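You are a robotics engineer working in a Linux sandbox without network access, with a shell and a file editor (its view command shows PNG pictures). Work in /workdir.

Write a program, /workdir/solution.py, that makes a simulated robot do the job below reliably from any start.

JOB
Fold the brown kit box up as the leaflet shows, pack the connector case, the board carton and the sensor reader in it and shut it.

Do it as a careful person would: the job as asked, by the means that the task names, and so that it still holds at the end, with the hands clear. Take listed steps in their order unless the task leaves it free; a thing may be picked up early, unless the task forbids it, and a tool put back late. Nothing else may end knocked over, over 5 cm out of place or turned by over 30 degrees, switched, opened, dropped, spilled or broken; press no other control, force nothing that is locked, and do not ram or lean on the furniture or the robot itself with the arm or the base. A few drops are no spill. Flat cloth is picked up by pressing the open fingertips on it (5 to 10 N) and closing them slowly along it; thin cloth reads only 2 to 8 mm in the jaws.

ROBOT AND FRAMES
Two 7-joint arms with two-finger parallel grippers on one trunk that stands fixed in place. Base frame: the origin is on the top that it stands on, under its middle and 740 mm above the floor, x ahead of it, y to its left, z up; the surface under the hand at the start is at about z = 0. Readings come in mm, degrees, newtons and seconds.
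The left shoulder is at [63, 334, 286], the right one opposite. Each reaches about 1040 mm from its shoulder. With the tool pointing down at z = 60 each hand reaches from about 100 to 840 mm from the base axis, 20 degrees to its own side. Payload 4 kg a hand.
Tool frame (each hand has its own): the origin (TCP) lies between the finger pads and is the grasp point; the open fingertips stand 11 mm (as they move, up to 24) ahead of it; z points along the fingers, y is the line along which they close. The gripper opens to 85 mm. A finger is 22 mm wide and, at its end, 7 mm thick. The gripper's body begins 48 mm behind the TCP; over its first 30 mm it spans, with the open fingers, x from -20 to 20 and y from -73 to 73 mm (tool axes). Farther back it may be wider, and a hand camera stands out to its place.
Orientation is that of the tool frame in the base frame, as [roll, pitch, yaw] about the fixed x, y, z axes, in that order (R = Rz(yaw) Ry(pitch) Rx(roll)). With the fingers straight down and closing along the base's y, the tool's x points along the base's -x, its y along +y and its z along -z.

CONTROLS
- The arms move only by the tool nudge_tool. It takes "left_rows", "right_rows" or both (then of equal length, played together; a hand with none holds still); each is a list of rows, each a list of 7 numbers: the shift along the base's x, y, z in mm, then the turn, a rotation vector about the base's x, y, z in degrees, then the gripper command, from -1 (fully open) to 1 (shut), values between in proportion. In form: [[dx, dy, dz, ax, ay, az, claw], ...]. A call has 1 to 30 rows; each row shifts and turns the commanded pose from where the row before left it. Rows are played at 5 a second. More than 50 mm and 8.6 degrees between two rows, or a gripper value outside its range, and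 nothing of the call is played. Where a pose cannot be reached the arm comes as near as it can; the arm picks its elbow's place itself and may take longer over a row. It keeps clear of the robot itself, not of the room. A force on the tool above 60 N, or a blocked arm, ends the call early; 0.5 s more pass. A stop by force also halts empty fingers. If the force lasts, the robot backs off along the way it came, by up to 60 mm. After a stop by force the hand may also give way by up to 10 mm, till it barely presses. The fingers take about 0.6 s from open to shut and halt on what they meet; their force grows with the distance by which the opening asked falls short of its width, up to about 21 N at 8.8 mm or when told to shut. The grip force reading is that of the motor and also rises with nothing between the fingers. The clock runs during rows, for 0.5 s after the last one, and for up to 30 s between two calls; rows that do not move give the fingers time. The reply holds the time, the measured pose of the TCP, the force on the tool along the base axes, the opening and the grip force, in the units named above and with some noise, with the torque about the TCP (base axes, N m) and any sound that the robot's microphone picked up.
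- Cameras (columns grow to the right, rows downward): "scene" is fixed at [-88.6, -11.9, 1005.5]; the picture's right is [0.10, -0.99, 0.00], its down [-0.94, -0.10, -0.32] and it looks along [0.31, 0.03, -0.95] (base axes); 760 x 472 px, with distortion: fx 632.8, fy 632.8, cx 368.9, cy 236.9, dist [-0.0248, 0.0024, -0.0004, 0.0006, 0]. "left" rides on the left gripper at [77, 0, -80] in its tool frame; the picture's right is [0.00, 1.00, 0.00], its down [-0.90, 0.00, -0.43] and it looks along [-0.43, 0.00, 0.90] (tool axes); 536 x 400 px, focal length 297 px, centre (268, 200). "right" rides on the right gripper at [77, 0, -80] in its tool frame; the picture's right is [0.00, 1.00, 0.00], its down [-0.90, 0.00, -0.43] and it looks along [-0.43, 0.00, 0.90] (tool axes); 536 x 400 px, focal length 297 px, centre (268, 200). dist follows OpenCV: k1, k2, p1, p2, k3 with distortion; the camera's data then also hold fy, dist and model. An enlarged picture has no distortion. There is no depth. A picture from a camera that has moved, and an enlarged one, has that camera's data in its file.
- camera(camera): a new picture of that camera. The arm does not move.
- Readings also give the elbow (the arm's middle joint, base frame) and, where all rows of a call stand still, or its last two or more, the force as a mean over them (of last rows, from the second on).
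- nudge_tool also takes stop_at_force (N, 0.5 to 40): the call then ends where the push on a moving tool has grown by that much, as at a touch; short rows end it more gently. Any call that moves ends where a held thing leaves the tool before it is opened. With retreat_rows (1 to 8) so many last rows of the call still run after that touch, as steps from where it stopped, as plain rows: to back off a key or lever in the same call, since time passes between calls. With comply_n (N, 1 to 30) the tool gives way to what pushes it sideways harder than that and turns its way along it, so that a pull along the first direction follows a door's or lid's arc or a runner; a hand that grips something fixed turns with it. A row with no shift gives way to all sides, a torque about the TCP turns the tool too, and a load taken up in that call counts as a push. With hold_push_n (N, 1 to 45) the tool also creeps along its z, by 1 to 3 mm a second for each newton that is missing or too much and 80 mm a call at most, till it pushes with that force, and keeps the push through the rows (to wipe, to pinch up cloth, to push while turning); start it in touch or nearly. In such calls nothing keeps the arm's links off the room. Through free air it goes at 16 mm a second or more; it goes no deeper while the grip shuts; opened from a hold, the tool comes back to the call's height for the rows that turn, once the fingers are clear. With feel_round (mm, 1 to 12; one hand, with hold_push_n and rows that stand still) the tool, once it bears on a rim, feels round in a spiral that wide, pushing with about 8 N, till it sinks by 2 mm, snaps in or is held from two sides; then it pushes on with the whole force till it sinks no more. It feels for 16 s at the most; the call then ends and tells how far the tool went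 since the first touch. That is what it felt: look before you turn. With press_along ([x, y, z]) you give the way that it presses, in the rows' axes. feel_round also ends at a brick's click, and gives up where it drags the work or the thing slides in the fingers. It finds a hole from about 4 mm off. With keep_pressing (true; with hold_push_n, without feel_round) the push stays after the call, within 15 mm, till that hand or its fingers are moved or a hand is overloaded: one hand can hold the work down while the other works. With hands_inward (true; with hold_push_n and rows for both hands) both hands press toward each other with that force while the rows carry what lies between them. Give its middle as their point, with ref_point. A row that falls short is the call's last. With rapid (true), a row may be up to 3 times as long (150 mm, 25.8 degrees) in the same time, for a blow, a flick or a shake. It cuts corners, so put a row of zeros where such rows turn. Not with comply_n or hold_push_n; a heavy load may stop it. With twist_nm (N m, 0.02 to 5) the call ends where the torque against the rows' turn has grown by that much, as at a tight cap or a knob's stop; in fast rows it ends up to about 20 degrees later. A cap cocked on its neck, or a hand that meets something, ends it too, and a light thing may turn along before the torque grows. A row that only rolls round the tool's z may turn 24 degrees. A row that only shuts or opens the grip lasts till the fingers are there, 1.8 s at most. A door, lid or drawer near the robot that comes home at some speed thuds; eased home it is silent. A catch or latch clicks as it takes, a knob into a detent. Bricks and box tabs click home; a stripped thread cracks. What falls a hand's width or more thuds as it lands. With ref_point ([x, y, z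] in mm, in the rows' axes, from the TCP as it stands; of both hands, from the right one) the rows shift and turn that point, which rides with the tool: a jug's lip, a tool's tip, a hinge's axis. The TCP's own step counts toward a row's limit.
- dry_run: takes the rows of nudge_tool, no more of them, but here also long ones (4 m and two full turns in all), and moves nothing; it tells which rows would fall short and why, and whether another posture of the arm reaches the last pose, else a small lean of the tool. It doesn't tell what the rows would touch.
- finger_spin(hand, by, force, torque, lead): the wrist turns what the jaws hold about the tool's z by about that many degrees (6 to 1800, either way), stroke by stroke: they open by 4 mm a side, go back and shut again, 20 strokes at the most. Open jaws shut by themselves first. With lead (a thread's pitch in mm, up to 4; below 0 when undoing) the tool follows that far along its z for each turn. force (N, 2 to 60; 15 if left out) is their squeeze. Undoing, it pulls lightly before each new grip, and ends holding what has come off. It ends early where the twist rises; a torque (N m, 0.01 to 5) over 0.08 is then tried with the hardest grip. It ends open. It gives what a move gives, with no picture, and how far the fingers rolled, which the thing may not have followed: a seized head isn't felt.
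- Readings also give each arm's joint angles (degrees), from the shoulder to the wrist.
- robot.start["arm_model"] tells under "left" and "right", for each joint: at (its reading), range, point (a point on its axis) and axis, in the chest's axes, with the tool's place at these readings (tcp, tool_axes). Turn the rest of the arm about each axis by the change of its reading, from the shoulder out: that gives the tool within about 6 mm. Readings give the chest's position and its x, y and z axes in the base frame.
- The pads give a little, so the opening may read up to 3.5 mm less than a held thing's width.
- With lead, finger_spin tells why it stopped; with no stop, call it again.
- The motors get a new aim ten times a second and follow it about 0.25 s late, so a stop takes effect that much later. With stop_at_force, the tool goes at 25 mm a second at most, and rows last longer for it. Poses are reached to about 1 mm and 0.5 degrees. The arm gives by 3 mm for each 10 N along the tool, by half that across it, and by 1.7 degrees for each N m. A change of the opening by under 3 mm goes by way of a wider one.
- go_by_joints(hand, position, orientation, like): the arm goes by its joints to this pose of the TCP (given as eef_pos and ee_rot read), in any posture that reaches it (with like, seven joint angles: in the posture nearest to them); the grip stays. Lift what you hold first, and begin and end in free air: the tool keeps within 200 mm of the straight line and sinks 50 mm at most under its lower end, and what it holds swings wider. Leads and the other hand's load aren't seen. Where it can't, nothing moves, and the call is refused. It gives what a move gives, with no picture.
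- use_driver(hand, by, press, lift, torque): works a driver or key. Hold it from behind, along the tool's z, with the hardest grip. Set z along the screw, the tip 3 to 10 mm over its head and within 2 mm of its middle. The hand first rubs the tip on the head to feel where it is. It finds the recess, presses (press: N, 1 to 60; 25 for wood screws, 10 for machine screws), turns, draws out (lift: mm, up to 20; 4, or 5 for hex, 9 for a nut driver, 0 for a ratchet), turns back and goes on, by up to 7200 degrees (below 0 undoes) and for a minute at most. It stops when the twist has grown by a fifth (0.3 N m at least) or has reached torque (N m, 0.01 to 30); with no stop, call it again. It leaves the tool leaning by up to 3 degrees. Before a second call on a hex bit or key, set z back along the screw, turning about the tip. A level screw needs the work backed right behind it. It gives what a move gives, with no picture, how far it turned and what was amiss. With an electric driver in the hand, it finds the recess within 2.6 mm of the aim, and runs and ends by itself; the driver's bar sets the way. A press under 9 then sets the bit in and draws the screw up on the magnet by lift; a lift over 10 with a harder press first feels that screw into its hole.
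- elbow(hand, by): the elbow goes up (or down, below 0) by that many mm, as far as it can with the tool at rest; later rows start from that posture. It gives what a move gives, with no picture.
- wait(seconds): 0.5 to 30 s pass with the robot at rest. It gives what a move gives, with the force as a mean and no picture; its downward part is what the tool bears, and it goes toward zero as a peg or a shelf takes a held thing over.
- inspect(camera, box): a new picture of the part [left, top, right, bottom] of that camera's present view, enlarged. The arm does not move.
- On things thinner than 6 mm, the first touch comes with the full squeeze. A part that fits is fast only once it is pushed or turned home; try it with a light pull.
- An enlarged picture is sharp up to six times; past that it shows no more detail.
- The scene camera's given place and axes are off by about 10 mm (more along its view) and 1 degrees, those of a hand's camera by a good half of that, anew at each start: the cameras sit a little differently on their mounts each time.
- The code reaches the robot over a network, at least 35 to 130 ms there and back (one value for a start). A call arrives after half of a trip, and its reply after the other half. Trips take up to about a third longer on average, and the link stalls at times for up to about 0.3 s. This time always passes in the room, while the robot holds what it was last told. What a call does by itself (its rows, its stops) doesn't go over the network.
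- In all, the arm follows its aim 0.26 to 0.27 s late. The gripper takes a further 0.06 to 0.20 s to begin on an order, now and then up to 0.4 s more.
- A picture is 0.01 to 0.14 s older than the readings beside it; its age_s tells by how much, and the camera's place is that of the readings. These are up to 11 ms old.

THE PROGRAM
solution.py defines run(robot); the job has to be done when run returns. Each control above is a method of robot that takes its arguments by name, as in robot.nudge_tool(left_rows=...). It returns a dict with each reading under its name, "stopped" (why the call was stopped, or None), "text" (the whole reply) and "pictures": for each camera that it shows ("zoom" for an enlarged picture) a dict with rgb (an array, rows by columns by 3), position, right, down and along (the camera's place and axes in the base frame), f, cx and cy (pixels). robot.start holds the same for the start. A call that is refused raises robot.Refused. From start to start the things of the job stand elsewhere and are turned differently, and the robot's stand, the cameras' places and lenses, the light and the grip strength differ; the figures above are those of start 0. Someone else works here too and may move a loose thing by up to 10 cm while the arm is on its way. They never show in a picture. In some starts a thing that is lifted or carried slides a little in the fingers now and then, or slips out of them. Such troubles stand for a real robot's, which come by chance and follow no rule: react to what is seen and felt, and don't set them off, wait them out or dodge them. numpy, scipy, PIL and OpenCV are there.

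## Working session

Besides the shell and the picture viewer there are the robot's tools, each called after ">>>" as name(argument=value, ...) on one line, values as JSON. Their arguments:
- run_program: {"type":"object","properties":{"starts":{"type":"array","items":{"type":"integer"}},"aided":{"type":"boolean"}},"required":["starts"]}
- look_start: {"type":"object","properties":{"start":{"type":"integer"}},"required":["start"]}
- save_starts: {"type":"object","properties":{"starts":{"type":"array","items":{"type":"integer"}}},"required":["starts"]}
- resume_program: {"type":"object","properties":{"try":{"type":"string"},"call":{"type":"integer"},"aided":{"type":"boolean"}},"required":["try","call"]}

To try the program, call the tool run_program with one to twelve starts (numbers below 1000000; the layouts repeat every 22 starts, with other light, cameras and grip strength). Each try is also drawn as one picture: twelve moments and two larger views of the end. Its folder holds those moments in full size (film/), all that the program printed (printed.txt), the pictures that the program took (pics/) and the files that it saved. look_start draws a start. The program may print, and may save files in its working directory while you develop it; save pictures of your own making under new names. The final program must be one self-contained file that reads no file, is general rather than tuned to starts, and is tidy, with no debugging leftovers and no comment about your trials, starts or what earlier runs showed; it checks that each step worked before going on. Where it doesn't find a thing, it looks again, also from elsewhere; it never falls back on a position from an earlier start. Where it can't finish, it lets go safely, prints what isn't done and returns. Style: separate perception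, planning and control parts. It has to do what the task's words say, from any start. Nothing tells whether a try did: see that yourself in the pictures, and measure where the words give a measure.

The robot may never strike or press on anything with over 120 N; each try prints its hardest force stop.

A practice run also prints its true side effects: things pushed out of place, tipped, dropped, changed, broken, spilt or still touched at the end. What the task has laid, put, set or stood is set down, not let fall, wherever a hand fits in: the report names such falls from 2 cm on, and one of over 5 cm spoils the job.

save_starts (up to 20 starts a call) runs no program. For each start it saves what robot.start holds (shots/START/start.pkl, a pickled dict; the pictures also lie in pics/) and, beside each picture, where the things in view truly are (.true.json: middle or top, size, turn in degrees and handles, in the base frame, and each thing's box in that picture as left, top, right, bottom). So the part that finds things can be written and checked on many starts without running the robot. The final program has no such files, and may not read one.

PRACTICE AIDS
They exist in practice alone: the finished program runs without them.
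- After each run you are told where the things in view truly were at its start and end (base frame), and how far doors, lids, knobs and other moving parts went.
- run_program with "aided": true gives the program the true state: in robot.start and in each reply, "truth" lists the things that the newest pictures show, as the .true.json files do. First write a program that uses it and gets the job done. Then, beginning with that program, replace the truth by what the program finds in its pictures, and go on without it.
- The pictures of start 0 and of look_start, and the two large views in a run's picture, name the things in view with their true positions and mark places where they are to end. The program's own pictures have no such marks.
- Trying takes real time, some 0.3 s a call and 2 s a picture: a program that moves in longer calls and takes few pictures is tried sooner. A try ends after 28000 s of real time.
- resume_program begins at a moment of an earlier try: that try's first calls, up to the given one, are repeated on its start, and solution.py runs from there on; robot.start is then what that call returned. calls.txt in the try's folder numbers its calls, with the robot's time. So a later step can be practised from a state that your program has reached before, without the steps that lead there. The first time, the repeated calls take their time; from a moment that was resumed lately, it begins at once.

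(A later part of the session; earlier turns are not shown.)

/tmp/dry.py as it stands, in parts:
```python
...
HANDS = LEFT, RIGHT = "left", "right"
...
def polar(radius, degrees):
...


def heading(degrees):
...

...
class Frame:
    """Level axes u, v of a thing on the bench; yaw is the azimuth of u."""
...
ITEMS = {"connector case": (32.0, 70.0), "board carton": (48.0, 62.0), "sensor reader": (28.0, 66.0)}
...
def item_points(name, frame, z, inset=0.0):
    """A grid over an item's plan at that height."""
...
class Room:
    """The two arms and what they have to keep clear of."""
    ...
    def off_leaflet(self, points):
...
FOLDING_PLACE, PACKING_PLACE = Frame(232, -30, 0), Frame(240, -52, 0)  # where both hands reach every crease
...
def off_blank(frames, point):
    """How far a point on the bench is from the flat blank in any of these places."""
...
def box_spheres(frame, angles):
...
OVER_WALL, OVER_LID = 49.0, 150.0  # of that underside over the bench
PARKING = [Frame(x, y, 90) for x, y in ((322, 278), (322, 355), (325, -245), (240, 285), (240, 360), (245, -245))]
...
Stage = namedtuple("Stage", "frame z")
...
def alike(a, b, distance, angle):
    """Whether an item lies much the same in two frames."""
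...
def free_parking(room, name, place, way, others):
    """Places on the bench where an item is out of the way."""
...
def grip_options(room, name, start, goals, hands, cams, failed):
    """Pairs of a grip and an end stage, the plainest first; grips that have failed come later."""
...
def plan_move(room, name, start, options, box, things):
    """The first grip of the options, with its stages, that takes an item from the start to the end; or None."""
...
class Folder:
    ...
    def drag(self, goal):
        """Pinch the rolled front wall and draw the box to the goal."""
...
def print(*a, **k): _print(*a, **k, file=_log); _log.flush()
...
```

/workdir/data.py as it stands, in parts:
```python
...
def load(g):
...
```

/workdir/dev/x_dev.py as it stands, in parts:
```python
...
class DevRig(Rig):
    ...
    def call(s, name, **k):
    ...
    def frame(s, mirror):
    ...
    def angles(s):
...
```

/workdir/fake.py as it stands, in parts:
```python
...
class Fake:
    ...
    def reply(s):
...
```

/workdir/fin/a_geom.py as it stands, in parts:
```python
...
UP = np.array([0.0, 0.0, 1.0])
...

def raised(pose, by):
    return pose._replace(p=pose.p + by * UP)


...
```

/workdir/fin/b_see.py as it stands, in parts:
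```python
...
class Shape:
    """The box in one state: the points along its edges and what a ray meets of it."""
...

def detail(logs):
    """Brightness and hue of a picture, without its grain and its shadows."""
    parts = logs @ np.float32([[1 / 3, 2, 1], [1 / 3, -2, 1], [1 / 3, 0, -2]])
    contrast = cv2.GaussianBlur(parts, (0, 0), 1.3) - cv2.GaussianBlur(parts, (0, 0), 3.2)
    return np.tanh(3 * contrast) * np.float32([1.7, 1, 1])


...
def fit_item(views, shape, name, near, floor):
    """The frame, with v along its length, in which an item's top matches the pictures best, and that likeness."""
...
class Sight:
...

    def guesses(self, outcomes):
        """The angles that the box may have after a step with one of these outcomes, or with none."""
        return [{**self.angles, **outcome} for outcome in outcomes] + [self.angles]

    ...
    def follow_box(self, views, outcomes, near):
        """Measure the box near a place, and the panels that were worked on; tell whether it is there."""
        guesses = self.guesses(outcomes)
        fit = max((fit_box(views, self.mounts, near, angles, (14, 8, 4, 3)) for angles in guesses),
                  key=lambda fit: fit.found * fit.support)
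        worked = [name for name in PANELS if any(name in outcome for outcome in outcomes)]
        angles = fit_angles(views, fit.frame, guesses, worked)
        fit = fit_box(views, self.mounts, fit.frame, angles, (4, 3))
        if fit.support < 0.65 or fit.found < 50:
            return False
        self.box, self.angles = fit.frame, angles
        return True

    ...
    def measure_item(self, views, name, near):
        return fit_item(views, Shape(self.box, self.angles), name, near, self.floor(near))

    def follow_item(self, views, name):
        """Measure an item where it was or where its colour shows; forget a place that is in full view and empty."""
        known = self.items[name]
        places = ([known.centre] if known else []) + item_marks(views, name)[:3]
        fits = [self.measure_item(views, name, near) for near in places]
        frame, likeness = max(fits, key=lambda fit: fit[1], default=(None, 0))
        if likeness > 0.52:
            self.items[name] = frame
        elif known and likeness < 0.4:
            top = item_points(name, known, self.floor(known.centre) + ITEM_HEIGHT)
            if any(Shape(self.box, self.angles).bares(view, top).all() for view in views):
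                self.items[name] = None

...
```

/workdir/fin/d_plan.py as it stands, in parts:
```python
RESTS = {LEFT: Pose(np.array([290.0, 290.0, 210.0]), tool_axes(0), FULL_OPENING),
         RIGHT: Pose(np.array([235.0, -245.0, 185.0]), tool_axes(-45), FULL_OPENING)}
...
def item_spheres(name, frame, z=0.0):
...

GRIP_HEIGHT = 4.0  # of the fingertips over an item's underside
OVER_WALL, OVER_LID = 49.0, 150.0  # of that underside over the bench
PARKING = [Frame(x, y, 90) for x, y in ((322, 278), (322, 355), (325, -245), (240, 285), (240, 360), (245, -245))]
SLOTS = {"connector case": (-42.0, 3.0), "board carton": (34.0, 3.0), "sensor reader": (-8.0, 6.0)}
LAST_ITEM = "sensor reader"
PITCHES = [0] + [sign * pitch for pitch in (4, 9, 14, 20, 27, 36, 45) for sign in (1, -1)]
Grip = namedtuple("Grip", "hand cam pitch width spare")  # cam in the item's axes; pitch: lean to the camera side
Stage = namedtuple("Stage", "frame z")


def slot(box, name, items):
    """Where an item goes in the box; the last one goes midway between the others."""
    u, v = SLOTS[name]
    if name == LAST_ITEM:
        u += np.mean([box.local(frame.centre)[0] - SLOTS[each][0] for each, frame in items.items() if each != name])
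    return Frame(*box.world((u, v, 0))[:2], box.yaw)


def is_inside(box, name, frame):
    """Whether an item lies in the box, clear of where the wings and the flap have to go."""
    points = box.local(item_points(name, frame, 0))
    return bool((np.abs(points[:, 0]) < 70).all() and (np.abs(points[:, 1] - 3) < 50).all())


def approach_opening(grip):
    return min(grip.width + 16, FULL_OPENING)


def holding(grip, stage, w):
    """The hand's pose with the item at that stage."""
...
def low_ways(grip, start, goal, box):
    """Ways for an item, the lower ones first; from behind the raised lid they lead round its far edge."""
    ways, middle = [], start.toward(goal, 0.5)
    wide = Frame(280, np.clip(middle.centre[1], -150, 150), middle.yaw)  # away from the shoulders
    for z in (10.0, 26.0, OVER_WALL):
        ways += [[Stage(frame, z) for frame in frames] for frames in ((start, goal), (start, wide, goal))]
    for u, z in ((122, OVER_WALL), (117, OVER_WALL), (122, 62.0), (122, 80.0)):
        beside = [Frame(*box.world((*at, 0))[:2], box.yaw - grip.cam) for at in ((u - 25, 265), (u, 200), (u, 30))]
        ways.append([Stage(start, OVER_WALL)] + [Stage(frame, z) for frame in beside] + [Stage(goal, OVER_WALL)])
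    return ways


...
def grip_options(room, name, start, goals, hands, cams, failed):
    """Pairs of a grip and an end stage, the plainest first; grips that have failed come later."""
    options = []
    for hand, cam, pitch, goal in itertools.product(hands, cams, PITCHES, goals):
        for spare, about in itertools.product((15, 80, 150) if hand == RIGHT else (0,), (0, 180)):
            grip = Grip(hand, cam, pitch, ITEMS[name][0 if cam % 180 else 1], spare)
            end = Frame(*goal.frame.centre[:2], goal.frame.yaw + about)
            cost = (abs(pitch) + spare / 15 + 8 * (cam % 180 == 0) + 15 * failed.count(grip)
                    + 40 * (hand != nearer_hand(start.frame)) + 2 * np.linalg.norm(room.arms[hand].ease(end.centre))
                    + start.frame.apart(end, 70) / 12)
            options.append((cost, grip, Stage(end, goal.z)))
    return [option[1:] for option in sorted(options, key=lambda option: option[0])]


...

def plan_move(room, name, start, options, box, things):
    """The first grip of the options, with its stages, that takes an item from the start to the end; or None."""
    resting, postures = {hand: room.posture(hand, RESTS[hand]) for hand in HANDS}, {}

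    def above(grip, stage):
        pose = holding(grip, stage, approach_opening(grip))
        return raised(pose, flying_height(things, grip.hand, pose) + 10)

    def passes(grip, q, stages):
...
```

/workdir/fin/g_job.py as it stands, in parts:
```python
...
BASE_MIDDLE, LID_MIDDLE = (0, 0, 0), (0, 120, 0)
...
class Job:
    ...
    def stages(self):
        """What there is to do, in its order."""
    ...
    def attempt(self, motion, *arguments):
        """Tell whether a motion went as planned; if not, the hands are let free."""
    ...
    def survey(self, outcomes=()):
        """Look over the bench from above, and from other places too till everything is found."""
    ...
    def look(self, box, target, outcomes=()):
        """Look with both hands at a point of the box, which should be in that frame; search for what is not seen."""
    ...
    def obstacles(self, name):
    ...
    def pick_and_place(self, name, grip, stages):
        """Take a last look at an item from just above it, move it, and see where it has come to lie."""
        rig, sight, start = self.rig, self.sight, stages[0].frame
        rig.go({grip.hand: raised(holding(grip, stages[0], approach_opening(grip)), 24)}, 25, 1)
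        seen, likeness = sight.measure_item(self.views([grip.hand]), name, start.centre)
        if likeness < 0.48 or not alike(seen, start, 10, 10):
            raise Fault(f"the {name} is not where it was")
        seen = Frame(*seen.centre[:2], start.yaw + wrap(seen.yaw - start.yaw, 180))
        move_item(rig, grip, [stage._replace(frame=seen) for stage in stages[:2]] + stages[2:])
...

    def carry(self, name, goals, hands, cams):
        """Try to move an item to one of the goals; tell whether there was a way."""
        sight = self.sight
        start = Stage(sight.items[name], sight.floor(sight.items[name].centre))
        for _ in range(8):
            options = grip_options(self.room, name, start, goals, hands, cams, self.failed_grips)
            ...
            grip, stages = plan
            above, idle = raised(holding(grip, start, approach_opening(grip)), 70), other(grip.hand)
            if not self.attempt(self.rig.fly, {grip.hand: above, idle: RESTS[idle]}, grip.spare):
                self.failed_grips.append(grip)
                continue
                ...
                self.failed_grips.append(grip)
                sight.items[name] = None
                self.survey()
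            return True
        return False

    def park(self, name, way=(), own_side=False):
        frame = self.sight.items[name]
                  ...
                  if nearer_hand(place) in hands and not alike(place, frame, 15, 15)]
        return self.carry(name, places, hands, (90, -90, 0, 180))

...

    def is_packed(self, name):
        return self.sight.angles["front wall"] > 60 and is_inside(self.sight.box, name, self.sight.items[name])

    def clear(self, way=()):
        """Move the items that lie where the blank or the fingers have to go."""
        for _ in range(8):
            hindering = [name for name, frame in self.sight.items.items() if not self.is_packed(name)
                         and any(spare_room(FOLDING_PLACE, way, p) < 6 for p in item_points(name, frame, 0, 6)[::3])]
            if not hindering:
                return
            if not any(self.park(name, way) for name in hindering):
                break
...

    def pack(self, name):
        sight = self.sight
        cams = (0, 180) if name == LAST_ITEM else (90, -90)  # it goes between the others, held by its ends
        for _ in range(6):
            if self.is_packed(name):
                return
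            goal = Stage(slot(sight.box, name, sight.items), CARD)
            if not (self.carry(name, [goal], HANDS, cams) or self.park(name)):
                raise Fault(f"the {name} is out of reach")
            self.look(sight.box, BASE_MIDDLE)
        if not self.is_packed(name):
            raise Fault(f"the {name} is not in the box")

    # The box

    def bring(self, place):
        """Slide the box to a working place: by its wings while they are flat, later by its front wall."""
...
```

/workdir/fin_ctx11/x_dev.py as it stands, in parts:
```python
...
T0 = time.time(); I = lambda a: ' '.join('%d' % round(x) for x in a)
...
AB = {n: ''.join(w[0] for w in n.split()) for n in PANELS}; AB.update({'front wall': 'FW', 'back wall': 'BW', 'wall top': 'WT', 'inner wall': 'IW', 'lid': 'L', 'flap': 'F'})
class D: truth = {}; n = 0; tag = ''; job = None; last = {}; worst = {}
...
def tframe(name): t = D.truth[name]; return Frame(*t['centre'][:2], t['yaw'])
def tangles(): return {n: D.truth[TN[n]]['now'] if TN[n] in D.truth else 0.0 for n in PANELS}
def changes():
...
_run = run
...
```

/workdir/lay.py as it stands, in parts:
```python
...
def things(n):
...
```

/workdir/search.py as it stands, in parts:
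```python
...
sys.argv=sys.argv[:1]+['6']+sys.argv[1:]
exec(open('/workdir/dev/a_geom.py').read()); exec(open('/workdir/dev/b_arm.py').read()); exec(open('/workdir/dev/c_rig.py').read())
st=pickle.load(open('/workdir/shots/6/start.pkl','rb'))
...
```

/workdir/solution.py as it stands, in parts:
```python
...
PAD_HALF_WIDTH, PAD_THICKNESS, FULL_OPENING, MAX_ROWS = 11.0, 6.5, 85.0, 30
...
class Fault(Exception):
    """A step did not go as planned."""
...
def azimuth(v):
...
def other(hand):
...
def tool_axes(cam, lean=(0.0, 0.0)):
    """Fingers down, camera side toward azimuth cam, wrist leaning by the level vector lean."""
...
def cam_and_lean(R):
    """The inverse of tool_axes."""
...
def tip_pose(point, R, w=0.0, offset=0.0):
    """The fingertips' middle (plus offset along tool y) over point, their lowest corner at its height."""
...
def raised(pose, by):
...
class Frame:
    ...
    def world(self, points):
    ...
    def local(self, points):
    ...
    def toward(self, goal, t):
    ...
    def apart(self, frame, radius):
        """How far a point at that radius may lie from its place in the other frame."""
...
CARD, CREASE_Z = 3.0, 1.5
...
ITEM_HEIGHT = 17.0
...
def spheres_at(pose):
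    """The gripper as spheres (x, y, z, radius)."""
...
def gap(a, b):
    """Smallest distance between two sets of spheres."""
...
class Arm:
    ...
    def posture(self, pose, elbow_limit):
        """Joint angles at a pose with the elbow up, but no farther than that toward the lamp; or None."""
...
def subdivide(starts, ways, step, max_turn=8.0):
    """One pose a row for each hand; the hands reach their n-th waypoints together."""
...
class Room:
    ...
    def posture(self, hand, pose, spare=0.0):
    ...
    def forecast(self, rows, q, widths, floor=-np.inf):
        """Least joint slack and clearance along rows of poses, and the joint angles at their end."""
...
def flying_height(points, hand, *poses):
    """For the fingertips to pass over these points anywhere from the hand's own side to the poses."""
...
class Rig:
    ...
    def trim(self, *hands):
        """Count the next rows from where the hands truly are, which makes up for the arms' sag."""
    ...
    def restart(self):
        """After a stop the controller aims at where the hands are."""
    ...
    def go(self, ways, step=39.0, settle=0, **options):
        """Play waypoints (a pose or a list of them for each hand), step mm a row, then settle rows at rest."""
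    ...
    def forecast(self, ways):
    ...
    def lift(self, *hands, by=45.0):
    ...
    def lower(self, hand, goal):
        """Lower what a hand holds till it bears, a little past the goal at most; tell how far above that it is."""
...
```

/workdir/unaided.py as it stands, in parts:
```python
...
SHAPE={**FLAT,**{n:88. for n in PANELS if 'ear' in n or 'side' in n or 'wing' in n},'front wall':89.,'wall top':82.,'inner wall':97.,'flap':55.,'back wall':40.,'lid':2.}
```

```bash
cd /workdir
cp -r fin fin_ctx12a
cat > t_reach.py <<'E'
import os; os.environ['OMP_NUM_THREADS']='1'; os.environ['OPENBLAS_NUM_THREADS']='1'
from unaided import *
from multiprocessing import Pool
def scene(n):
    room=Room(st); T=things(n); t=T['box leaflet']
    room.leaflet=Frame(*(np.array(t['centre'])-93.5*heading(t['yaw']+90))[:2],t['yaw']+90); room.bench_end=510. if n in(1,4,7,16,18) else 410.
    return room,T
def sample(k):
    r=np.random.default_rng(k)
    while True:
        n=int(r.integers(22)); name=list(ITEMS)[r.integers(3)]; room,T=scene(n)
        if name not in T: continue
        c=np.array(T[name]['centre'][:2]); yaw=T[name]['yaw']
        if k%4==0: p=PARKING[2 if c[1]<0 else r.integers(2)]; c,yaw=p.centre[:2],90
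        f=Frame(*(c+polar(r.uniform(45,100),r.uniform(0,360))),yaw); P=item_points(name,f,0)
        b=Frame(*T['brown kit box']['centre'][:2],T['brown kit box']['yaw'])
        if P[:,0].min()<-45 or P[:,1].max()>room.bench_end or room.off_leaflet(P).min()<3 or np.linalg.norm(f.centre)<50: continue
        if min(off_blank([PACKING_PLACE]+([b] if k%4 else []),p) for p in P[::3])<3: continue
        return n,name,f,room
def test(k):
    n,name,f,room=sample(k); t0=time.time(); ob=box_spheres(PACKING_PLACE,SHAPE); room.box=ob[:,:3]
    places=[Stage(p,0.) for p in free_parking(room,name,FOLDING_PLACE,(),ob) if not alike(p,f,15,15)]
    s=Stage(f,0.); plan=plan_move(room,name,s,grip_options(room,name,s,places,HANDS,(90,-90,0,180),[]),PACKING_PLACE,ob)
    return k,n,name[:4],*np.round(f.centre[:2]).astype(int).tolist(),round(f.yaw),plan is not None,round(time.time()-t0)
if __name__=='__main__':
    R=Pool(2).map(test,range(int(sys.argv[1])),4); pickle.dump(R,open('/tmp/reach.pkl','wb'))
    print(len(R),'fail',sum(not r[-2] for r in R)); print(*[r[:-2]+r[-1:] for r in R if not r[-2]],sep='\n')
E
time python3 t_reach.py 400
```

```text
Still running in the background as job /tmp/bash_jobs.1000/008e4346d253 (pid 13127).
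```

```bash
cd /workdir && cat /tmp/bash_jobs.1000/008e4346d253/stdout | tr -d "(),'" | paste -sd';' | cut -c1-3000; cat /tmp/bash_jobs.1000/008e4346d253/stderr; python3 - <<'E'
import pickle,cv2,numpy as np
from off import *
R=pickle.load(open('/tmp/reach.pkl','rb')); im=np.full((520,1000,3),255,np.uint8)
P=lambda p:np.int32(np.c_[560-p[:,1],450-p[:,0]])
for c,r in(((0,0),45),((60,330),45),((60,-330),45)): cv2.circle(im,tuple(P(np.array([c]))[0].tolist()),r,(150,150,150),-1)
for k,n,name,x,y,yaw,ok,t in sorted(R,key=lambda r:-r[-2]):
    nm=[i for i in ITEMS if i.startswith(name)][0]; q=item_points(nm,Frame(x,y,yaw),0)[[0,6,27,21]]
    cv2.polylines(im,[P(q)],True,(170,220,170) if ok else (0,0,220),1)
cv2.imwrite('v/a.png',im); print(np.percentile([r[-1] for r in R if r[-2]],[50,90,99,100]))
E
```

```text
400 fail 14;13 19 sens 279 -414 17 32;42 17 boar 38 219 168 37;51 6 conn 21 262 -16 4;70 14 boar 102 301 130 3;113 6 conn 36 218 -16 26;117 2 sens 117 -297 66 3;131 10 sens 152 -256 -5 4;223 7 sens 211 -303 148 27;226 19 sens 325 -354 17 31;229 9 conn 4 260 -24 3;242 16 conn 111 364 -4 3;350 7 sens 174 -258 148 29;360 19 sens 399 -302 90 7;365 2 sens 100 -327 66 3

real	18m28.314s
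user	29m15.534s
sys	6m40.378s
[  1.    6.   79.9 391. ]
```

View /workdir/v/a.png

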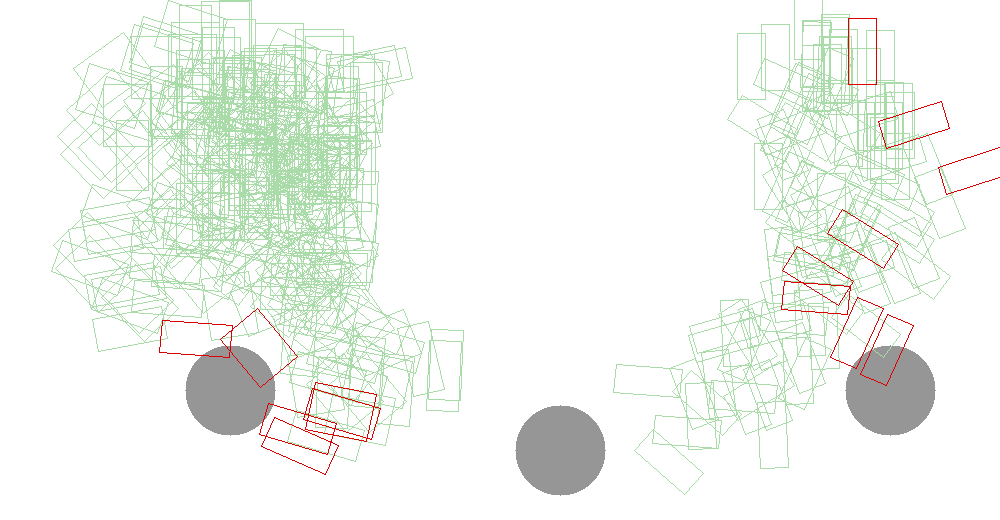

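```bash
cd /workdir && python3 - <<'E'
import re
def sub(f,a,b):
    s=open('fin/'+f).read(); assert s.count(a)==1,(f,a,s.count(a)); open('fin/'+f,'w').write(s.replace(a,b))
def between(f,a,b,new):
    s=open('fin/'+f).read(); i=s.index(a); j=s.index(b,i) if b else len(s); open('fin/'+f,'w').write(s[:i]+new+s[j:])

# ---- planning
between('d_plan.py','GRIP_HEIGHT = 4.0','def approach_opening','''GRIP_HEIGHT = 4.0  # of the fingertips over an item's underside
SLIDE = ITEM_HEIGHT - GRIP_HEIGHT  # how far it can slide down before it leaves the fingers
OVER_CARD, OVER_ITEM, OVER_WALL, OVER_LID = 18.0, 33.0, 58.0, 150.0  # of that underside over the bench
PARKING = [Frame(x, y, 90) for x, y in ((322, 278), (322, 355), (325, -245), (240, 285), (240, 360), (245, -245))]
SLOTS = {"connector case": (-42.0, 3.0), "board carton": (34.0, 3.0), "sensor reader": (-8.0, 6.0)}
BY_SIDES, BY_ENDS = (90, -90), (0, 180)  # the camera sides, in an item's axes, of the grips that hold it so
PITCHES = [0] + [sign * pitch for pitch in (4, 9, 14, 20, 27, 36, 45) for sign in (1, -1)]
SPARES = {LEFT: (0,), RIGHT: (15, 80, 150)}  # for the elbow, off the lamp
Grip = namedtuple("Grip", "hand cam pitch width spare")  # pitch: the lean to the camera side
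Stage = namedtuple("Stage", "frame z")
Draw = namedtuple("Draw", "hand spare touch shift")


def slot(box, name, packed):
    """An item's place in the box and the grips for it: its own place, unless the packed items leave no room there."""
    (own, v), choices = SLOTS[name], []
    spans = [box.local(item_points(each, frame, 0))[:, 0] for each, frame in packed.items()]
    for cams, finger in ((BY_SIDES, 10), (BY_ENDS, 0)):
        half = ITEMS[name][0] / 2 + finger
        for u in np.arange(half - 68, 68.5 - half):
            free = min([6.0] + [max(span.min() - u, u - span.max()) - half for span in spans])
            choices.append((free - abs(u - own) / 50 + finger / 10, u, cams))
    _, u, cams = max(choices)
    return Stage(Frame(*box.world((u, v, 0))[:2], box.yaw), CARD), cams


''')
sub('d_plan.py','for z in (10.0, 26.0, OVER_WALL):','for z in (OVER_CARD, OVER_ITEM, OVER_WALL):')
sub('d_plan.py','(122, 62.0), (122, 80.0)','(122, 70.0), (122, 88.0)')
sub('d_plan.py','itertools.product((15, 80, 150) if hand == RIGHT else (0,), (0, 180))','itertools.product(SPARES[hand], (0, 180))')
sub('d_plan.py','ITEMS[name][0 if cam % 180 else 1]','ITEMS[name][cam in BY_ENDS]')
sub('d_plan.py','8 * (cam % 180 == 0)','8 * (cam in BY_ENDS)')
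between('d_plan.py','def plan_move',None,'''@functools.lru_cache(maxsize=1)
def resting(room):
    return {hand: room.posture(hand, RESTS[hand]) for hand in HANDS}


def aloft(things, hand, pose):
    return raised(pose, flying_height(things, hand, pose) + 10)


def passes(room, things, hand, q, way):
    """Whether a hand gets from above a way, with these joint angles, along it and up again, while the other rests."""
    rows = subdivide({hand: aloft(things, hand, way[0])}, {hand: way + [aloft(things, hand, way[-1])]}, 35.0)
    slack, clearance, _ = room.forecast(rows, {**resting(room), hand: q}, dict.fromkeys(HANDS, FULL_OPENING), 2)
    return slack > 2 and clearance > 2


def is_clear(room, things, item, pose):
    """Whether an item, as spheres, and the gripper at that pose keep off all else."""
    return (room.off_leaflet(item[:, :3]).min() > 12 and gap(item, room.post) > 8
            and gap(np.vstack([item, spheres_at(pose)]), things) > 3)


def plan_move(room, name, start, options, box, things):
    """The first grip of the options, with its stages, that takes an item from the start to the end; or None."""
    postures = {}

    def reaches(grip, q, stages):
        return passes(room, things, grip.hand, q, [holding(grip, stage, grip.width) for stage in stages])

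    def posture_over(grip, stage):
        """Joint angles for the hand over that stage, if it can also go down to it; a slot has room for the fingers."""
        key = grip, *stage.frame.centre, stage.frame.yaw
        if key not in postures:
            pose = holding(grip, stage, approach_opening(grip))
            body, is_slot = spheres_at(pose), stage is not start and stage.z > 0
            free = gap(body[:5], things) > 3 and (is_slot or gap(body, things[things[:, 2] > 6]) > -3)
            q = room.posture(grip.hand, aloft(things, grip.hand, pose), grip.spare) if free else None
            postures[key] = q if q is not None and reaches(grip, q, [stage]) else None
        return postures[key]

    def unhindered(grip, stages):
        for a, b in zip(stages, stages[1:]):
            for t in np.linspace(0, 1, int(a.frame.apart(b.frame, 70) / 12) + 2):
                stage = Stage(a.frame.toward(b.frame, t), a.z + t * (b.z - a.z))
                item = np.vstack([item_spheres(name, stage.frame, stage.z - slid) for slid in (0, SLIDE)])
                if not is_clear(room, things, item, holding(grip, stage, grip.width)):
                    return False
        return True

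    for high, (grip, end) in itertools.product((False, True), options):
        q = posture_over(grip, start)
        if q is not None and posture_over(grip, end) is not None:
            over_all = [[start._replace(z=OVER_LID), end._replace(z=OVER_LID)]]
            for way in map(with_half_turns, over_all if high else low_ways(grip, start.frame, end.frame, box)):
                if unhindered(grip, way) and reaches(grip, q, [start] + way + [end]):
                    return grip, [start] + way + [end]
    return None


def plan_draw(room, name, start, things):
    """How the shut fingers, set on an item that no grip reaches, can draw it toward the bench's middle; or None."""
    item, inward = item_spheres(name, *start), azimuth(FOLDING_PLACE.centre - start.frame.centre)
    shifts = [length * heading(inward + off) for length in (75, 45) for off in (0, 30, -30, 60, -60)]
    leans = [np.zeros(3)] + [lean * heading(toward) for lean in (15, 30, 42) for toward in range(0, 360, 30)]
    for along, lean, hand, cam in itertools.product((0, 20, -20), leans, HANDS, range(0, 360, 60)):
        lowest = 0.3 * np.clip(lean, -25, 25)  # of the fingertips' edges, from their middle
        touch = tip_pose(start.frame.world((0, along, start.z + ITEM_HEIGHT)) - lowest, tool_axes(cam, lean))
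        for spare in SPARES[hand]:
            q = room.posture(hand, aloft(things, hand, touch), spare)
            if q is None or gap(spheres_at(touch), things) < 3 or not passes(room, things, hand, q, [touch]):
                continue
            for shift in shifts:
                way = [(item + [*step, 0], touch._replace(p=touch.p + step)) for step in np.linspace(0, shift, 5)[1:]]
                if all(is_clear(room, things, *at) for at in way) and passes(room, things, hand, q, [touch, way[-1][1]]):
                    return Draw(hand, spare, touch, shift)
    return None
''')

# ---- perception
sub('b_see.py','''def detail(logs):''','''def is_inside(box, name, frame):
    """Whether an item lies in the box, clear of where the wings and the flap have to go."""
    points = box.local(item_points(name, frame, 0))
    return bool((np.abs(points[:, 0]) < 70).all() and (np.abs(points[:, 1] - 3) < 50).all())


def detail(logs):''')
sub('b_see.py','''    def guesses(self, outcomes):''','''    def packed(self):
        return {name: frame for name, frame in self.items.items()
                if frame and self.angles["front wall"] > 60 and is_inside(self.box, name, frame)}

    def may_be_covered(self, name):
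        """Whether an item is in the box with another one over it, or with another one lost."""
        others = [(each, frame) for each, frame in self.items.items() if each != name]
        return name in self.packed() and any(
            frame is None or (np.abs(self.items[name].local(item_points(each, frame, 0))[:, :2])
                              < np.array(ITEMS[name]) / 2).all(axis=1).any() for each, frame in others)

    def guesses(self, outcomes):''')
sub('b_see.py','''        self.box, self.angles = fit.frame, angles
''','''        for name, item in self.packed().items():
            x, y, _ = fit.frame.world(self.box.local(item.centre))
            self.items[name] = Frame(x, y, item.yaw + fit.frame.yaw - self.box.yaw)
        self.box, self.angles = fit.frame, angles
''')
sub('b_see.py','''        return fit_item(views, Shape(self.box, self.angles), name, near, self.floor(near))
''','''        """In the box it may also lie on another one."""
        floor, shape = self.floor(near), Shape(self.box, self.angles)
        piled = floor > 0 and any(each != name for each in self.packed())
        return max((fit_item(views, shape, name, near, floor + k * ITEM_HEIGHT) for k in range(1 + piled)),
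                   key=lambda fit: fit[1])
''')
sub('b_see.py','elif known and likeness < 0.4:','elif known and likeness < 0.4 and not self.may_be_covered(name):')

# ---- control
s=open('fin/f_skills.py').read()+'''

def draw_item(rig, draw):
    """From above an item, set the shut fingers on it and draw it along the bench."""
    hand = draw.hand
    rig.go({hand: raised(draw.touch, 8)}, 12, 1, stop_at_force=12)
    rig.trim(hand)
    if rig.lower(hand, draw.touch) < -3.5:
        raise Fault("the fingers met no item")
    rig.go({hand: rig.aim[hand]._replace(p=rig.aim[hand].p + draw.shift)}, 5, hold_push_n=6, press_along=[0, 0, -1])
    rig.restart()
    rig.lift(hand)
'''
open('fin/f_skills.py','w').write(s)

# ---- job
sub('g_job.py','approach_opening(grip)), 24)}, 25, 1)','approach_opening(grip)), 24)}, 25, 1, stop_at_force=12)')
sub('g_job.py','''    def carry(self, name, goals, hands, cams):
        """Try to move an item to one of the goals; tell whether there was a way."""
        sight = self.sight
        start = Stage(sight.items[name], sight.floor(sight.items[name].centre))
''','''    def lying(self, name):
        return Stage(self.sight.items[name], self.sight.floor(self.sight.items[name].centre))

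    def reach_over(self, hand, pose, spare):
        return self.attempt(self.rig.fly, {hand: raised(pose, 70), other(hand): RESTS[other(hand)]}, spare)

    def find_again(self, name):
        self.sight.items[name] = None
        self.survey()

    def carry(self, name, goals, hands, cams):
        """Try to move an item to one of the goals; tell whether there was a way."""
        sight, start = self.sight, self.lying(name)
''')
sub('g_job.py','''            above, idle = raised(holding(grip, start, approach_opening(grip)), 70), other(grip.hand)
            if not self.attempt(self.rig.fly, {grip.hand: above, idle: RESTS[idle]}, grip.spare):
''','''            if not self.reach_over(grip.hand, holding(grip, start, approach_opening(grip)), grip.spare):
''')
sub('g_job.py','''                sight.items[name] = None
                self.survey()
            return True
        return False
''','''                self.find_again(name)
            return True
        return False

    def draw_out(self, name):
        """Try to draw an item out of a corner; tell whether there was a way."""
        draw = plan_draw(self.room, name, self.lying(name), self.obstacles(name))
        if draw is None or not self.reach_over(draw.hand, draw.touch, draw.spare):
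            return False
        self.attempt(draw_item, self.rig, draw)
        self.find_again(name)
        return True
''')
sub('g_job.py','hands, (90, -90, 0, 180))','hands, BY_SIDES + BY_ENDS)')
between('g_job.py','    def is_packed','    def clear','')
sub('g_job.py','if not self.is_packed(name)\n                         and any','if name not in self.sight.packed()\n                         and any')
sub('g_job.py','''            if not any(self.park(name, way) for name in hindering):''','''            if not (any(self.park(name, way) for name in hindering) or any(map(self.draw_out, hindering))):''')
between('g_job.py','    def pack(self','    # The box','''    def pack(self, name):
        sight = self.sight
        for _ in range(8):
            if name in sight.packed():
                return
            self.bring(PACKING_PLACE)
            goal, cams = slot(sight.box, name, sight.packed())
            if not (self.carry(name, [goal], HANDS, cams) or self.park(name) or self.draw_out(name)):
                raise Fault(f"the {name} is out of reach")
            self.look(sight.box, BASE_MIDDLE)
        if name not in sight.packed():
            raise Fault(f"the {name} is not in the box")

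''')
E
./mkfin.sh && awk 'length>120' solution.py; cat > t_draw.py <<'E'
from t_reach import *
def td(k):
    n,name,f,room=sample(k) if k>=0 else (9,'connector case',Frame(66,280,-25),scene(9)[0]); ob=box_spheres(PACKING_PLACE,SHAPE); room.box=ob[:,:3]; out=[k,n,name[:4],f.centre[:2].round()]
    for i in range(3):
        t0=time.time(); d=plan_draw(room,name,Stage(f,0.),ob)
        if d is None: return out+['NONE',round(time.time()-t0)]
        c,l=cam_and_lean(d.touch.R); f=Frame(*(f.centre+d.shift)[:2],f.yaw); out+=[d.hand[0],round(c),l.round(),f.centre[:2].round(),'%ds'%(time.time()-t0)]
        places=[Stage(p,0.) for p in free_parking(room,name,FOLDING_PLACE,(),ob) if not alike(p,f,15,15)]; s=Stage(f,0.)
        if plan_move(room,name,s,grip_options(room,name,s,places,HANDS,(90,-90,0,180),[]),PACKING_PLACE,ob): return out+['OK']
    return out+['STUCK']
if __name__=='__main__':
    K=[-1]+[r[0] for r in pickle.load(open('/tmp/reach.pkl','rb')) if not r[-2]]
    for r in Pool(2).map(td,K,1): print(*r)
E
time python3 t_draw.py
```

```text
                if all(is_clear(room, things, *at) for at in way) and passes(room, things, hand, q, [touch, way[-1][1]]):
-1 9 conn [ 66. 280.] r -120 [ -0. -30.] [101. 214.] 25s OK
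13 19 sens [ 279. -414.] r 0 [26. 15.] [ 270. -340.] 9s OK
42 17 boar [ 38. 219.] r -120 [-0. -0.] [ 84. 160.] 0s OK
51 6 conn [ 21. 262.] r -60 [ 15. -26.] [ 65. 201.] 6s OK
70 14 boar [102. 301.] NONE 24
113 6 conn [ 36. 218.] r 0 [-0. -0.] [ 82. 159.] 0s OK
117 2 sens [ 117. -297.] r 60 [42. -0.] [ 147. -228.] 3s OK
131 10 sens [ 152. -256.] r 0 [30. -0.] [ 177. -185.] 3s OK
223 7 sens [ 211. -303.] r 0 [26. 15.] [ 217. -228.] 5s OK
226 19 sens [ 325. -354.] r 0 [ 0. 15.] [ 304. -282.] 2s OK
229 9 conn [  4. 260.] r 120 [ 15. -26.] [ 50. 201.] 6s OK
242 16 conn [111. 364.] l 0 [42. -0.] [133. 292.] 10s OK
350 7 sens [ 174. -258.] r 0 [30. -0.] [ 193. -185.] 4s OK
360 19 sens [ 399. -302.] r -120 [-7. 13.] [ 333. -266.] 3s r 60 [13.  7.] [ 273. -221.] 3s OK
365 2 sens [ 100. -327.] NONE 23
real	7m16.515s
user	10m19.499s
sys	2m50.977s
```

```bash
cd /workdir && cat > ed.py <<'E'
def sub(f,a,b):
    s=open('/workdir/fin/'+f).read(); assert s.count(a)==1,(f,a,s.count(a)); open('/workdir/fin/'+f,'w').write(s.replace(a,b))
def between(f,a,b,new):
    s=open('/workdir/fin/'+f).read(); i=s.index(a); j=s.index(b,i) if b else len(s); open('/workdir/fin/'+f,'w').write(s[:i]+new+s[j:])
E
python3 - <<'E'
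from ed import *
between('d_plan.py','def plan_draw',None,'''def plan_draws(room, name, start, things):
    """Ways for the shut fingers, set on an item that no grip reaches, to draw it toward the bench's middle."""
    item, inward = item_spheres(name, *start), azimuth(FOLDING_PLACE.centre - start.frame.centre)
    shifts = [length * heading(inward + off) for length in (75, 45) for off in (0, 30, -30, 60, -60)]
    leans = [np.zeros(3)] + [lean * heading(toward) for lean in (15, 30, 42, 52) for toward in range(0, 360, 30)]
    u, v = np.array(ITEMS[name]) / 2 - 9
    spots = [(0, 0), (0, v), (0, -v), (u, v), (-u, v), (u, -v), (-u, -v)]
    for spot, lean, hand, cam in itertools.product(spots, leans, HANDS, range(0, 360, 60)):
        lowest = 8 * lean / max(np.linalg.norm(lean), 1)  # of the fingertips' edges, from their middle
        touch = tip_pose(start.frame.world((*spot, start.z + ITEM_HEIGHT)) - lowest, tool_axes(cam, lean))
        body = spheres_at(touch)
        if gap(body, things) < 3 or room.clearance(hand, body) < 2 or (body[:5, 2] - body[:5, 3]).min() < 8:
            continue
        for spare in SPARES[hand]:
            q = room.posture(hand, aloft(things, hand, touch), spare)
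            for shift in shifts if q is not None and passes(room, things, hand, q, [touch]) else []:
                way = [(item + [*step, 0], shifted(touch, step)) for step in np.linspace(0, shift, 5)[1:]]
                if (all(is_clear(room, things, *at) for at in way)
                        and passes(room, things, hand, q, [touch, shifted(touch, shift)])):
                    yield Draw(hand, spare, touch, shift)
                    break
''')
sub('a_geom.py','''def raised(pose, by):
    return pose._replace(p=pose.p + by * UP)
''','''def shifted(pose, by):
    return pose._replace(p=pose.p + by)


def raised(pose, by):
    return shifted(pose, by * UP)
''')
sub('f_skills.py','rig.aim[hand]._replace(p=rig.aim[hand].p + draw.shift)','shifted(rig.aim[hand], draw.shift)')
between('g_job.py','        draw = plan_draw','    def park','''        for draw in itertools.islice(plan_draws(self.room, name, self.lying(name), self.obstacles(name)), 12):
            if self.reach_over(draw.hand, draw.touch, draw.spare):
                self.attempt(draw_item, self.rig, draw)
                self.find_again(name)
                return True
        return False

''')
E
sed -i 's/d=plan_draw(room,name,Stage(f,0.),ob)/d=next(plan_draws(room,name,Stage(f,0.),ob),None)/; s/if not r\[-2\]\]$/if not r[-2] and r[0] in (70,365,242,51,117)]/' t_draw.py; time python3 t_draw.py
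cat > exp/rest.py <<'E'


def run(robot):
    job = Job(robot)
    for c in ('scene', 'left', 'right'): job.rig.call('camera', camera=c)
    job.sight.angles = {n: float(round(a)) for n, a in tangles().items()}; print(changes())
    job.room.box = Shape(tframe('brown kit box'), job.sight.angles).points
    stages = job.stages(); k = [w for w, _ in stages].index(FROM)
    job.stages = lambda: [stages[0]] + BEFORE(job) + stages[k:]
    globals()['Job'] = lambda robot: job
    try: _run(robot)
    except Exception: print(traceback.format_exc()[-900:])
    print('END #%d t%.0f real %.0f' % (D.n, job.rig.reply['time'], time.time() - T0), *['%s=%d' % (AB[n], round(a)) for n, a in tangles().items()])
FROM, BEFORE = 'pack the connector case', lambda job: []
E
./mkfin.sh x_dev.py y_log.py ../exp/rest.py; tail -1 runs/075_start119/calls.txt
```

```text
-1 9 conn [ 66. 280.] r 120 [ -0. -30.] [101. 214.] 4s OK
51 6 conn [ 21. 262.] r -60 [ 15. -26.] [ 65. 201.] 1s OK
70 14 boar [102. 301.] l -60 [ 26. -45.] [176. 290.] 12s OK
117 2 sens [ 117. -297.] r 60 [52. -0.] [ 147. -228.] 5s OK
242 16 conn [111. 364.] l 0 [42. -0.] [133. 292.] 3s OK
365 2 sens [ 100. -327.] NONE 35
402 855.5 s camera
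real	0m55.126s
user	1m14.399s
sys	0m1.507s
```

>>> resume_program(try="075_start119", call=402, aided=true)

```text
start 119: the program ran to its end; ended at 1610 s after 252 calls; force stops 0; side effects: none; picture: runs/077_start119/film.png
truly, at the start (base frame, mm): brown kit box middle [147.0, 15.0, 2.0], turned -106.0 degrees; connector case middle [65.0, 210.0, 9.0], turned -24.0 degrees; brown kit box inside top [149.0, 14.0, 3.0], turned -106.0 degrees; board carton middle [283.0, 220.0, 9.0], turned 156.0 degrees; sensor reader middle [23.0, -122.0, 9.0], turned 32.0 degrees; box leaflet middle [498.0, 42.0, 133.0], turned -94.0 degrees; brown kit box lid flap middle [352.0, -46.0, 2.0], turned to 0.0 degrees (shut 90.0, open 0.0); brown kit box left lid wing middle [315.0, 55.0, 2.0], turned to 0.0 degrees (shut 90.0, open 0.0); brown kit box lid middle [289.0, -27.0, 2.0], turned to -0.0 degrees (shut 90.0, open 0.0); brown kit box left back ear middle [247.0, 85.0, 2.0], turned to 0.0 degrees (shut 90.0, open 0.0); brown kit box right lid wing middle [267.0, -110.0, 2.0], turned to 0.0 degrees (shut 90.0, open 0.0); brown kit box back wall middle [221.0, -7.0, 2.0], turned to -0.0 degrees (shut 90.0, open 0.0); brown kit box right back ear middle [193.0, -98.0, 2.0], turned to 0.0 degrees (shut 90.0, open 0.0); brown kit box left side middle [175.0, 107.0, 2.0], turned to 0.0 degrees (shut 90.0, open 0.0); brown kit box right side middle [120.0, -77.0, 2.0], turned to 0.0 degrees (shut 90.0, open 0.0)
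truly, at the end (base frame, mm): brown kit box middle [239.0, -49.0, 2.0], turned -1.0 degrees; connector case middle [89.0, 267.0, 9.0], turned -41.0 degrees; brown kit box inside top [239.0, -47.0, 3.0], turned -1.0 degrees; board carton middle [324.0, 278.0, 9.0], turned 90.0 degrees; sensor reader middle [325.0, -247.0, 9.0], turned 90.0 degrees; brown kit box lid flap middle [242.0, 104.0, 115.0], turned to 58.1 degrees (shut 90.0, open 0.0); brown kit box left lid wing middle [169.0, 67.0, 74.0], turned to 87.5 degrees (shut 90.0, open 0.0); brown kit box lid middle [241.0, 74.0, 63.0], turned to 11.1 degrees (shut 90.0, open 0.0); brown kit box right lid wing middle [314.0, 64.0, 74.0], turned to 87.4 degrees (shut 90.0, open 0.0); brown kit box wall top middle [238.0, -103.0, 41.0], turned to 82.1 degrees (shut 90.0, open 0.0); brown kit box left back ear middle [185.0, 8.0, 22.0], turned to 82.4 degrees (shut 90.0, open 0.0); brown kit box front wall middle [238.0, -106.0, 21.0], turned to 89.3 degrees (shut 90.0, open 0.0); brown kit box back wall middle [240.0, 23.0, 13.0], turned to 36.3 degrees (shut 90.0, open 0.0); brown kit box inner wall middle [238.0, -99.0, 22.0], turned to 96.8 degrees (shut 90.0, open 0.0); brown kit box right back ear middle [295.0, 6.0, 21.0], turned to 83.0 degrees (shut 90.0, open 0.0); brown kit box right front ear middle [290.0, -104.0, 21.0], turned to 89.5 degrees (shut 90.0, open 0.0)
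truly, parts that move: brown kit box lid flap turns from 90 (shut) to 0 (open) degrees: 0 at the start, -0.2 to 111.3 on the way, 58.1 at the end; brown kit box left lid wing turns from 90 (shut) to 0 (open) degrees: 0 at the start, -0.1 to 164.7 on the way, 87.5 at the end; brown kit box lid turns from 90 (shut) to 0 (open) degrees: -0 at the start, -0.7 to 24.2 on the way, 11.1 at the end; brown kit box left back ear turns from 90 (shut) to 0 (open) degrees: 0 at the start, -77.2 to 152.6 on the way, 82.4 at the end; brown kit box right lid wing turns from 90 (shut) to 0 (open) degrees: 0 at the start, 0 to 164.6 on the way, 87.4 at the end; brown kit box back wall turns from 90 (shut) to 0 (open) degrees: -0 at the start, -0.3 to 81.8 on the way, 36.3 at the end; brown kit box right back ear turns from 90 (shut) to 0 (open) degrees: 0 at the start, -78.6 to 154.2 on the way, 83 at the end; brown kit box left side turns from 90 (shut) to 0 (open) degrees: 0 at the start, 0 to 160.4 on the way, 88.2 at the end
```

```bash
cd /workdir; sed 's/^ *//' runs/077_start119/log.txt | cut -c1-170 | awk 'NR<75 || /^>|failed|Stopped|END|!|see /' | head -150
```

```text
FW=89 WT=82 IW=97 BW=36 L=11 F=58 fw=87 fbe=83 ffe=90 ns=88 nw=88 nbe=82 nfe=90 box=(239 -49 2 y-1) conn=(66 280 9 y-25) boar=(324 278 9 y90) sens=(325 -247 9 y90)
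#4 t854 begin:1794 l F-1 0 0 w0 z263.9 r F0 1 -1 w0 z266.0 
#5 t869 attempt:1781 J fs=89
#6 t882 attempt:1781 J 
#7 t884 attempt:1781 l F0 0 0 w85 z278.8 r F0 -1 1 w85 z278.5 
#10 t888 attempt:1781 l F1 1 0 w85 z278.8 r F0 0 0 w85 z278.7 
#13 t894 attempt:1781 J 
#14 t899 attempt:1781 J 
#15 t900 attempt:1781 l F0 0 1 w85 z279.0 r F0 0 0 w85 z278.7 
see box 0.4/-0.1 n685 s0.73
see conn 0.6/-1.0 0.58
see boar 0.7/0.0 0.78
see sens 1.4/0.0 0.70
#18 t922 attempt:1781 J 
A motion failed: go_by_joints was refused: it found no way there; nothing moved
A motion failed: go_by_joints was refused: it found no way there; nothing moved
A motion failed: go_by_joints was refused: it found no way there; nothing moved
#19 t929 attempt:1781 J 
#20 t940 attempt:1781 J 
#21 t940 attempt:1781 J 
#22 t942 attempt:1781 l F-1 0 0 w85 z199.1 r F0 1 0 w0 z90.3 
> draw_item #22 t942 real 1092
#23 t945 draw_item:1712 r F0 -1 0 w0 z26.6 
#24 t946 draw_item:1714 r F0 0 1 w0 z19.2 conn=(66 280 8 y-25) stopped in row 3 (right hand): the force on the tool changed by as much as was asked
#25 t950 draw_item:1716 r F-3 3 6 w0 z2.3 conn=(68 279 9 y-28)
#26 t951 draw_item:1718 r F-1 0 0 w0 z42.4 
#27 t953 attempt:1781 l F-1 0 0 w85 z272.8 r F-1 0 0 w0 z256.8 
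#28 t956 attempt:1781 J 
#29 t965 attempt:1781 J 
#30 t967 attempt:1781 l F0 0 0 w85 z279.3 r F0 -1 0 w85 z278.9 
#33 t973 attempt:1781 J 
#34 t979 attempt:1781 J 
#35 t980 attempt:1781 l F0 0 0 w85 z279.0 r F0 0 0 w85 z279.1 
#38 t985 attempt:1781 J 
#39 t990 attempt:1781 J 
#40 t992 attempt:1781 l F1 0 1 w85 z279.0 r F-1 0 0 w85 z279.0 
see box 0.4/-0.1 n699 s0.73
see conn 0.8/-1.0 0.59
see boar 0.7/0.0 0.78 0.77
see sens 1.3/0.0 0.72 0.72
#43 t1003 attempt:1781 l F1 0 0 w85 z168.0 r F0 0 0 w85 z170.1 
see box 0.4/-0.1 n243 s0.90
see sens 1.7/1.0 0.62 0.64
#46 t1019 attempt:1781 J 
A motion failed: go_by_joints was refused: it found no way there; nothing moved
A motion failed: go_by_joints was refused: it found no way there; nothing moved
A motion failed: go_by_joints was refused: it found no way there; nothing moved
#47 t1029 attempt:1781 J 
#48 t1030 attempt:1781 J 
#49 t1032 attempt:1781 l F0 -1 0 w85 z199.1 r F0 0 1 w0 z90.3 
> draw_item #49 t1032 real 1199
#50 t1035 draw_item:1712 r F0 0 0 w0 z27.7 
#51 t1036 draw_item:1714 r F-1 0 1 w0 z19.3 conn=(68 279 8 y-28) stopped in row 3 (right hand): the force on the tool changed by as much as was asked
#52 t1040 draw_item:1716 r F-1 3 5 w0 z2.4 conn=(68 278 9 y-28)
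#53 t1041 draw_item:1718 r F0 1 0 w0 z43.1 
#54 t1043 attempt:1781 l F0 0 0 w85 z273.5 r F0 0 0 w0 z256.2 
#55 t1046 attempt:1781 J 
#56 t1055 attempt:1781 J 
#57 t1057 attempt:1781 l F1 0 1 w85 z279.3 r F-1 0 0 w85 z278.7 
#60 t1063 attempt:1781 J 
#61 t1068 attempt:1781 J 
#62 t1069 attempt:1781 l F1 0 0 w85 z278.9 r F-1 0 0 w85 z278.8 
#65 t1075 attempt:1781 J 
#66 t1080 attempt:1781 J 
#67 t1081 attempt:1781 l F1 0 1 w85 z279.1 r F0 0 0 w85 z278.6 
see box 0.4/-0.1 n718 s0.74
see conn 1.3/-2.0 0.60
see boar 0.7/0.0 0.78 0.76
see sens 0.9/0.0 0.70 0.70
#70 t1093 attempt:1781 l F-1 -1 0 w85 z169.9 r F0 0 0 w85 z169.8 
see box 0.4/-0.1 n243 s0.91
see sens 1.9/-1.0 0.61
#73 t1108 attempt:1781 J 
A motion failed: go_by_joints was refused: it found no way there; nothing moved
A motion failed: go_by_joints was refused: it found no way there; nothing moved
A motion failed: go_by_joints was refused: it found no way there; nothing moved
> draw_item #76 t1121 real 1318
see box 0.4/-0.1 n685 s0.72
see conn 0.9/-2.0 0.60
see boar 1.6/0.0 0.77 0.76
see sens 1.3/0.0 0.71 0.72
see box 0.3/-0.1 n238 s0.92
see sens 1.0/1.0 0.61
A motion failed: go_by_joints was refused: it found no way there; nothing moved
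A motion failed: go_by_joints was refused: it found no way there; nothing moved
A motion failed: go_by_joints was refused: it found no way there; nothing moved
> draw_item #103 t1206 real 1418
see box 0.4/-0.2 n746 s0.75
see conn 0.7/-1.0 0.62
see boar 0.8/0.0 0.77 0.78
see sens 1.3/0.0 0.71 0.71
see box 0.5/-0.1 n241 s0.89
see sens 1.3/1.0 0.63 0.62
A motion failed: go_by_joints was refused: it found no way there; nothing moved
A motion failed: go_by_joints was refused: it found no way there; nothing moved
A motion failed: go_by_joints was refused: it found no way there; nothing moved
A motion failed: go_by_joints was refused: it found no way there; nothing moved
A motion failed: go_by_joints was refused: it found no way there; nothing moved
A motion failed: go_by_joints was refused: it found no way there; nothing moved
> draw_item #128 t1297 real 1528
see box 0.5/-0.1 n721 s0.74
see conn 0.7/-1.0 0.66
see boar 1.1/0.0 0.78 0.78
see sens 1.0/0.0 0.71 0.71
see box 0.5/-0.2 n244 s0.88
see sens 1.5/1.0 0.63 0.64
A motion failed: no free way for the hands
A motion failed: no free way for the hands
A motion failed: no free way for the hands
> draw_item #154 t1385 real 1622
see box 0.4/-0.1 n713 s0.75
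see conn 0.9/-1.0 0.71
see boar 1.1/0.0 0.78 0.77
see sens 1.5/0.0 0.70 0.70
see box 0.5/-0.1 n237 s0.91
see sens 1.0/1.0 0.61 0.62
A motion failed: a pose was out of reach
> pick_and_place connector case #182 t1474 real 1699
see low conn 4.4/0.0 0.62
A motion failed: a pose was out of reach
A motion failed: a pose was out of reach
A motion failed: a pose was out of reach
see box 0.4/-0.0 n468 s0.73
see conn None 0.49
see boar 1.1/1.0 0.69 0.69
see sens 1.5/1.0 0.73 0.72
see box 0.5/-0.1 n931 s0.69
see conn None 0.48
see boar 1.1/0.0 0.79 0.76
see sens 1.5/1.0 0.75 0.74
see box 0.5/-0.1 n1585 s0.73
see conn None 0.49
see boar 1.1/0.0 0.80 0.79
see sens 1.5/0.0 0.75 0.75
Stopped: not found: connector case. Not done: pack the connector case; pack the board carton; pack the sensor reader; shut the lid and tuck its flap in.
END #234 t1610 real 1828 b=0 FW=89 WT=82 IW=97 BW=36 L=11 F=58 fs=89 fw=87 fbe=83 ffe=90 ns=88 nw=88 nbe=82 nfe=90
```

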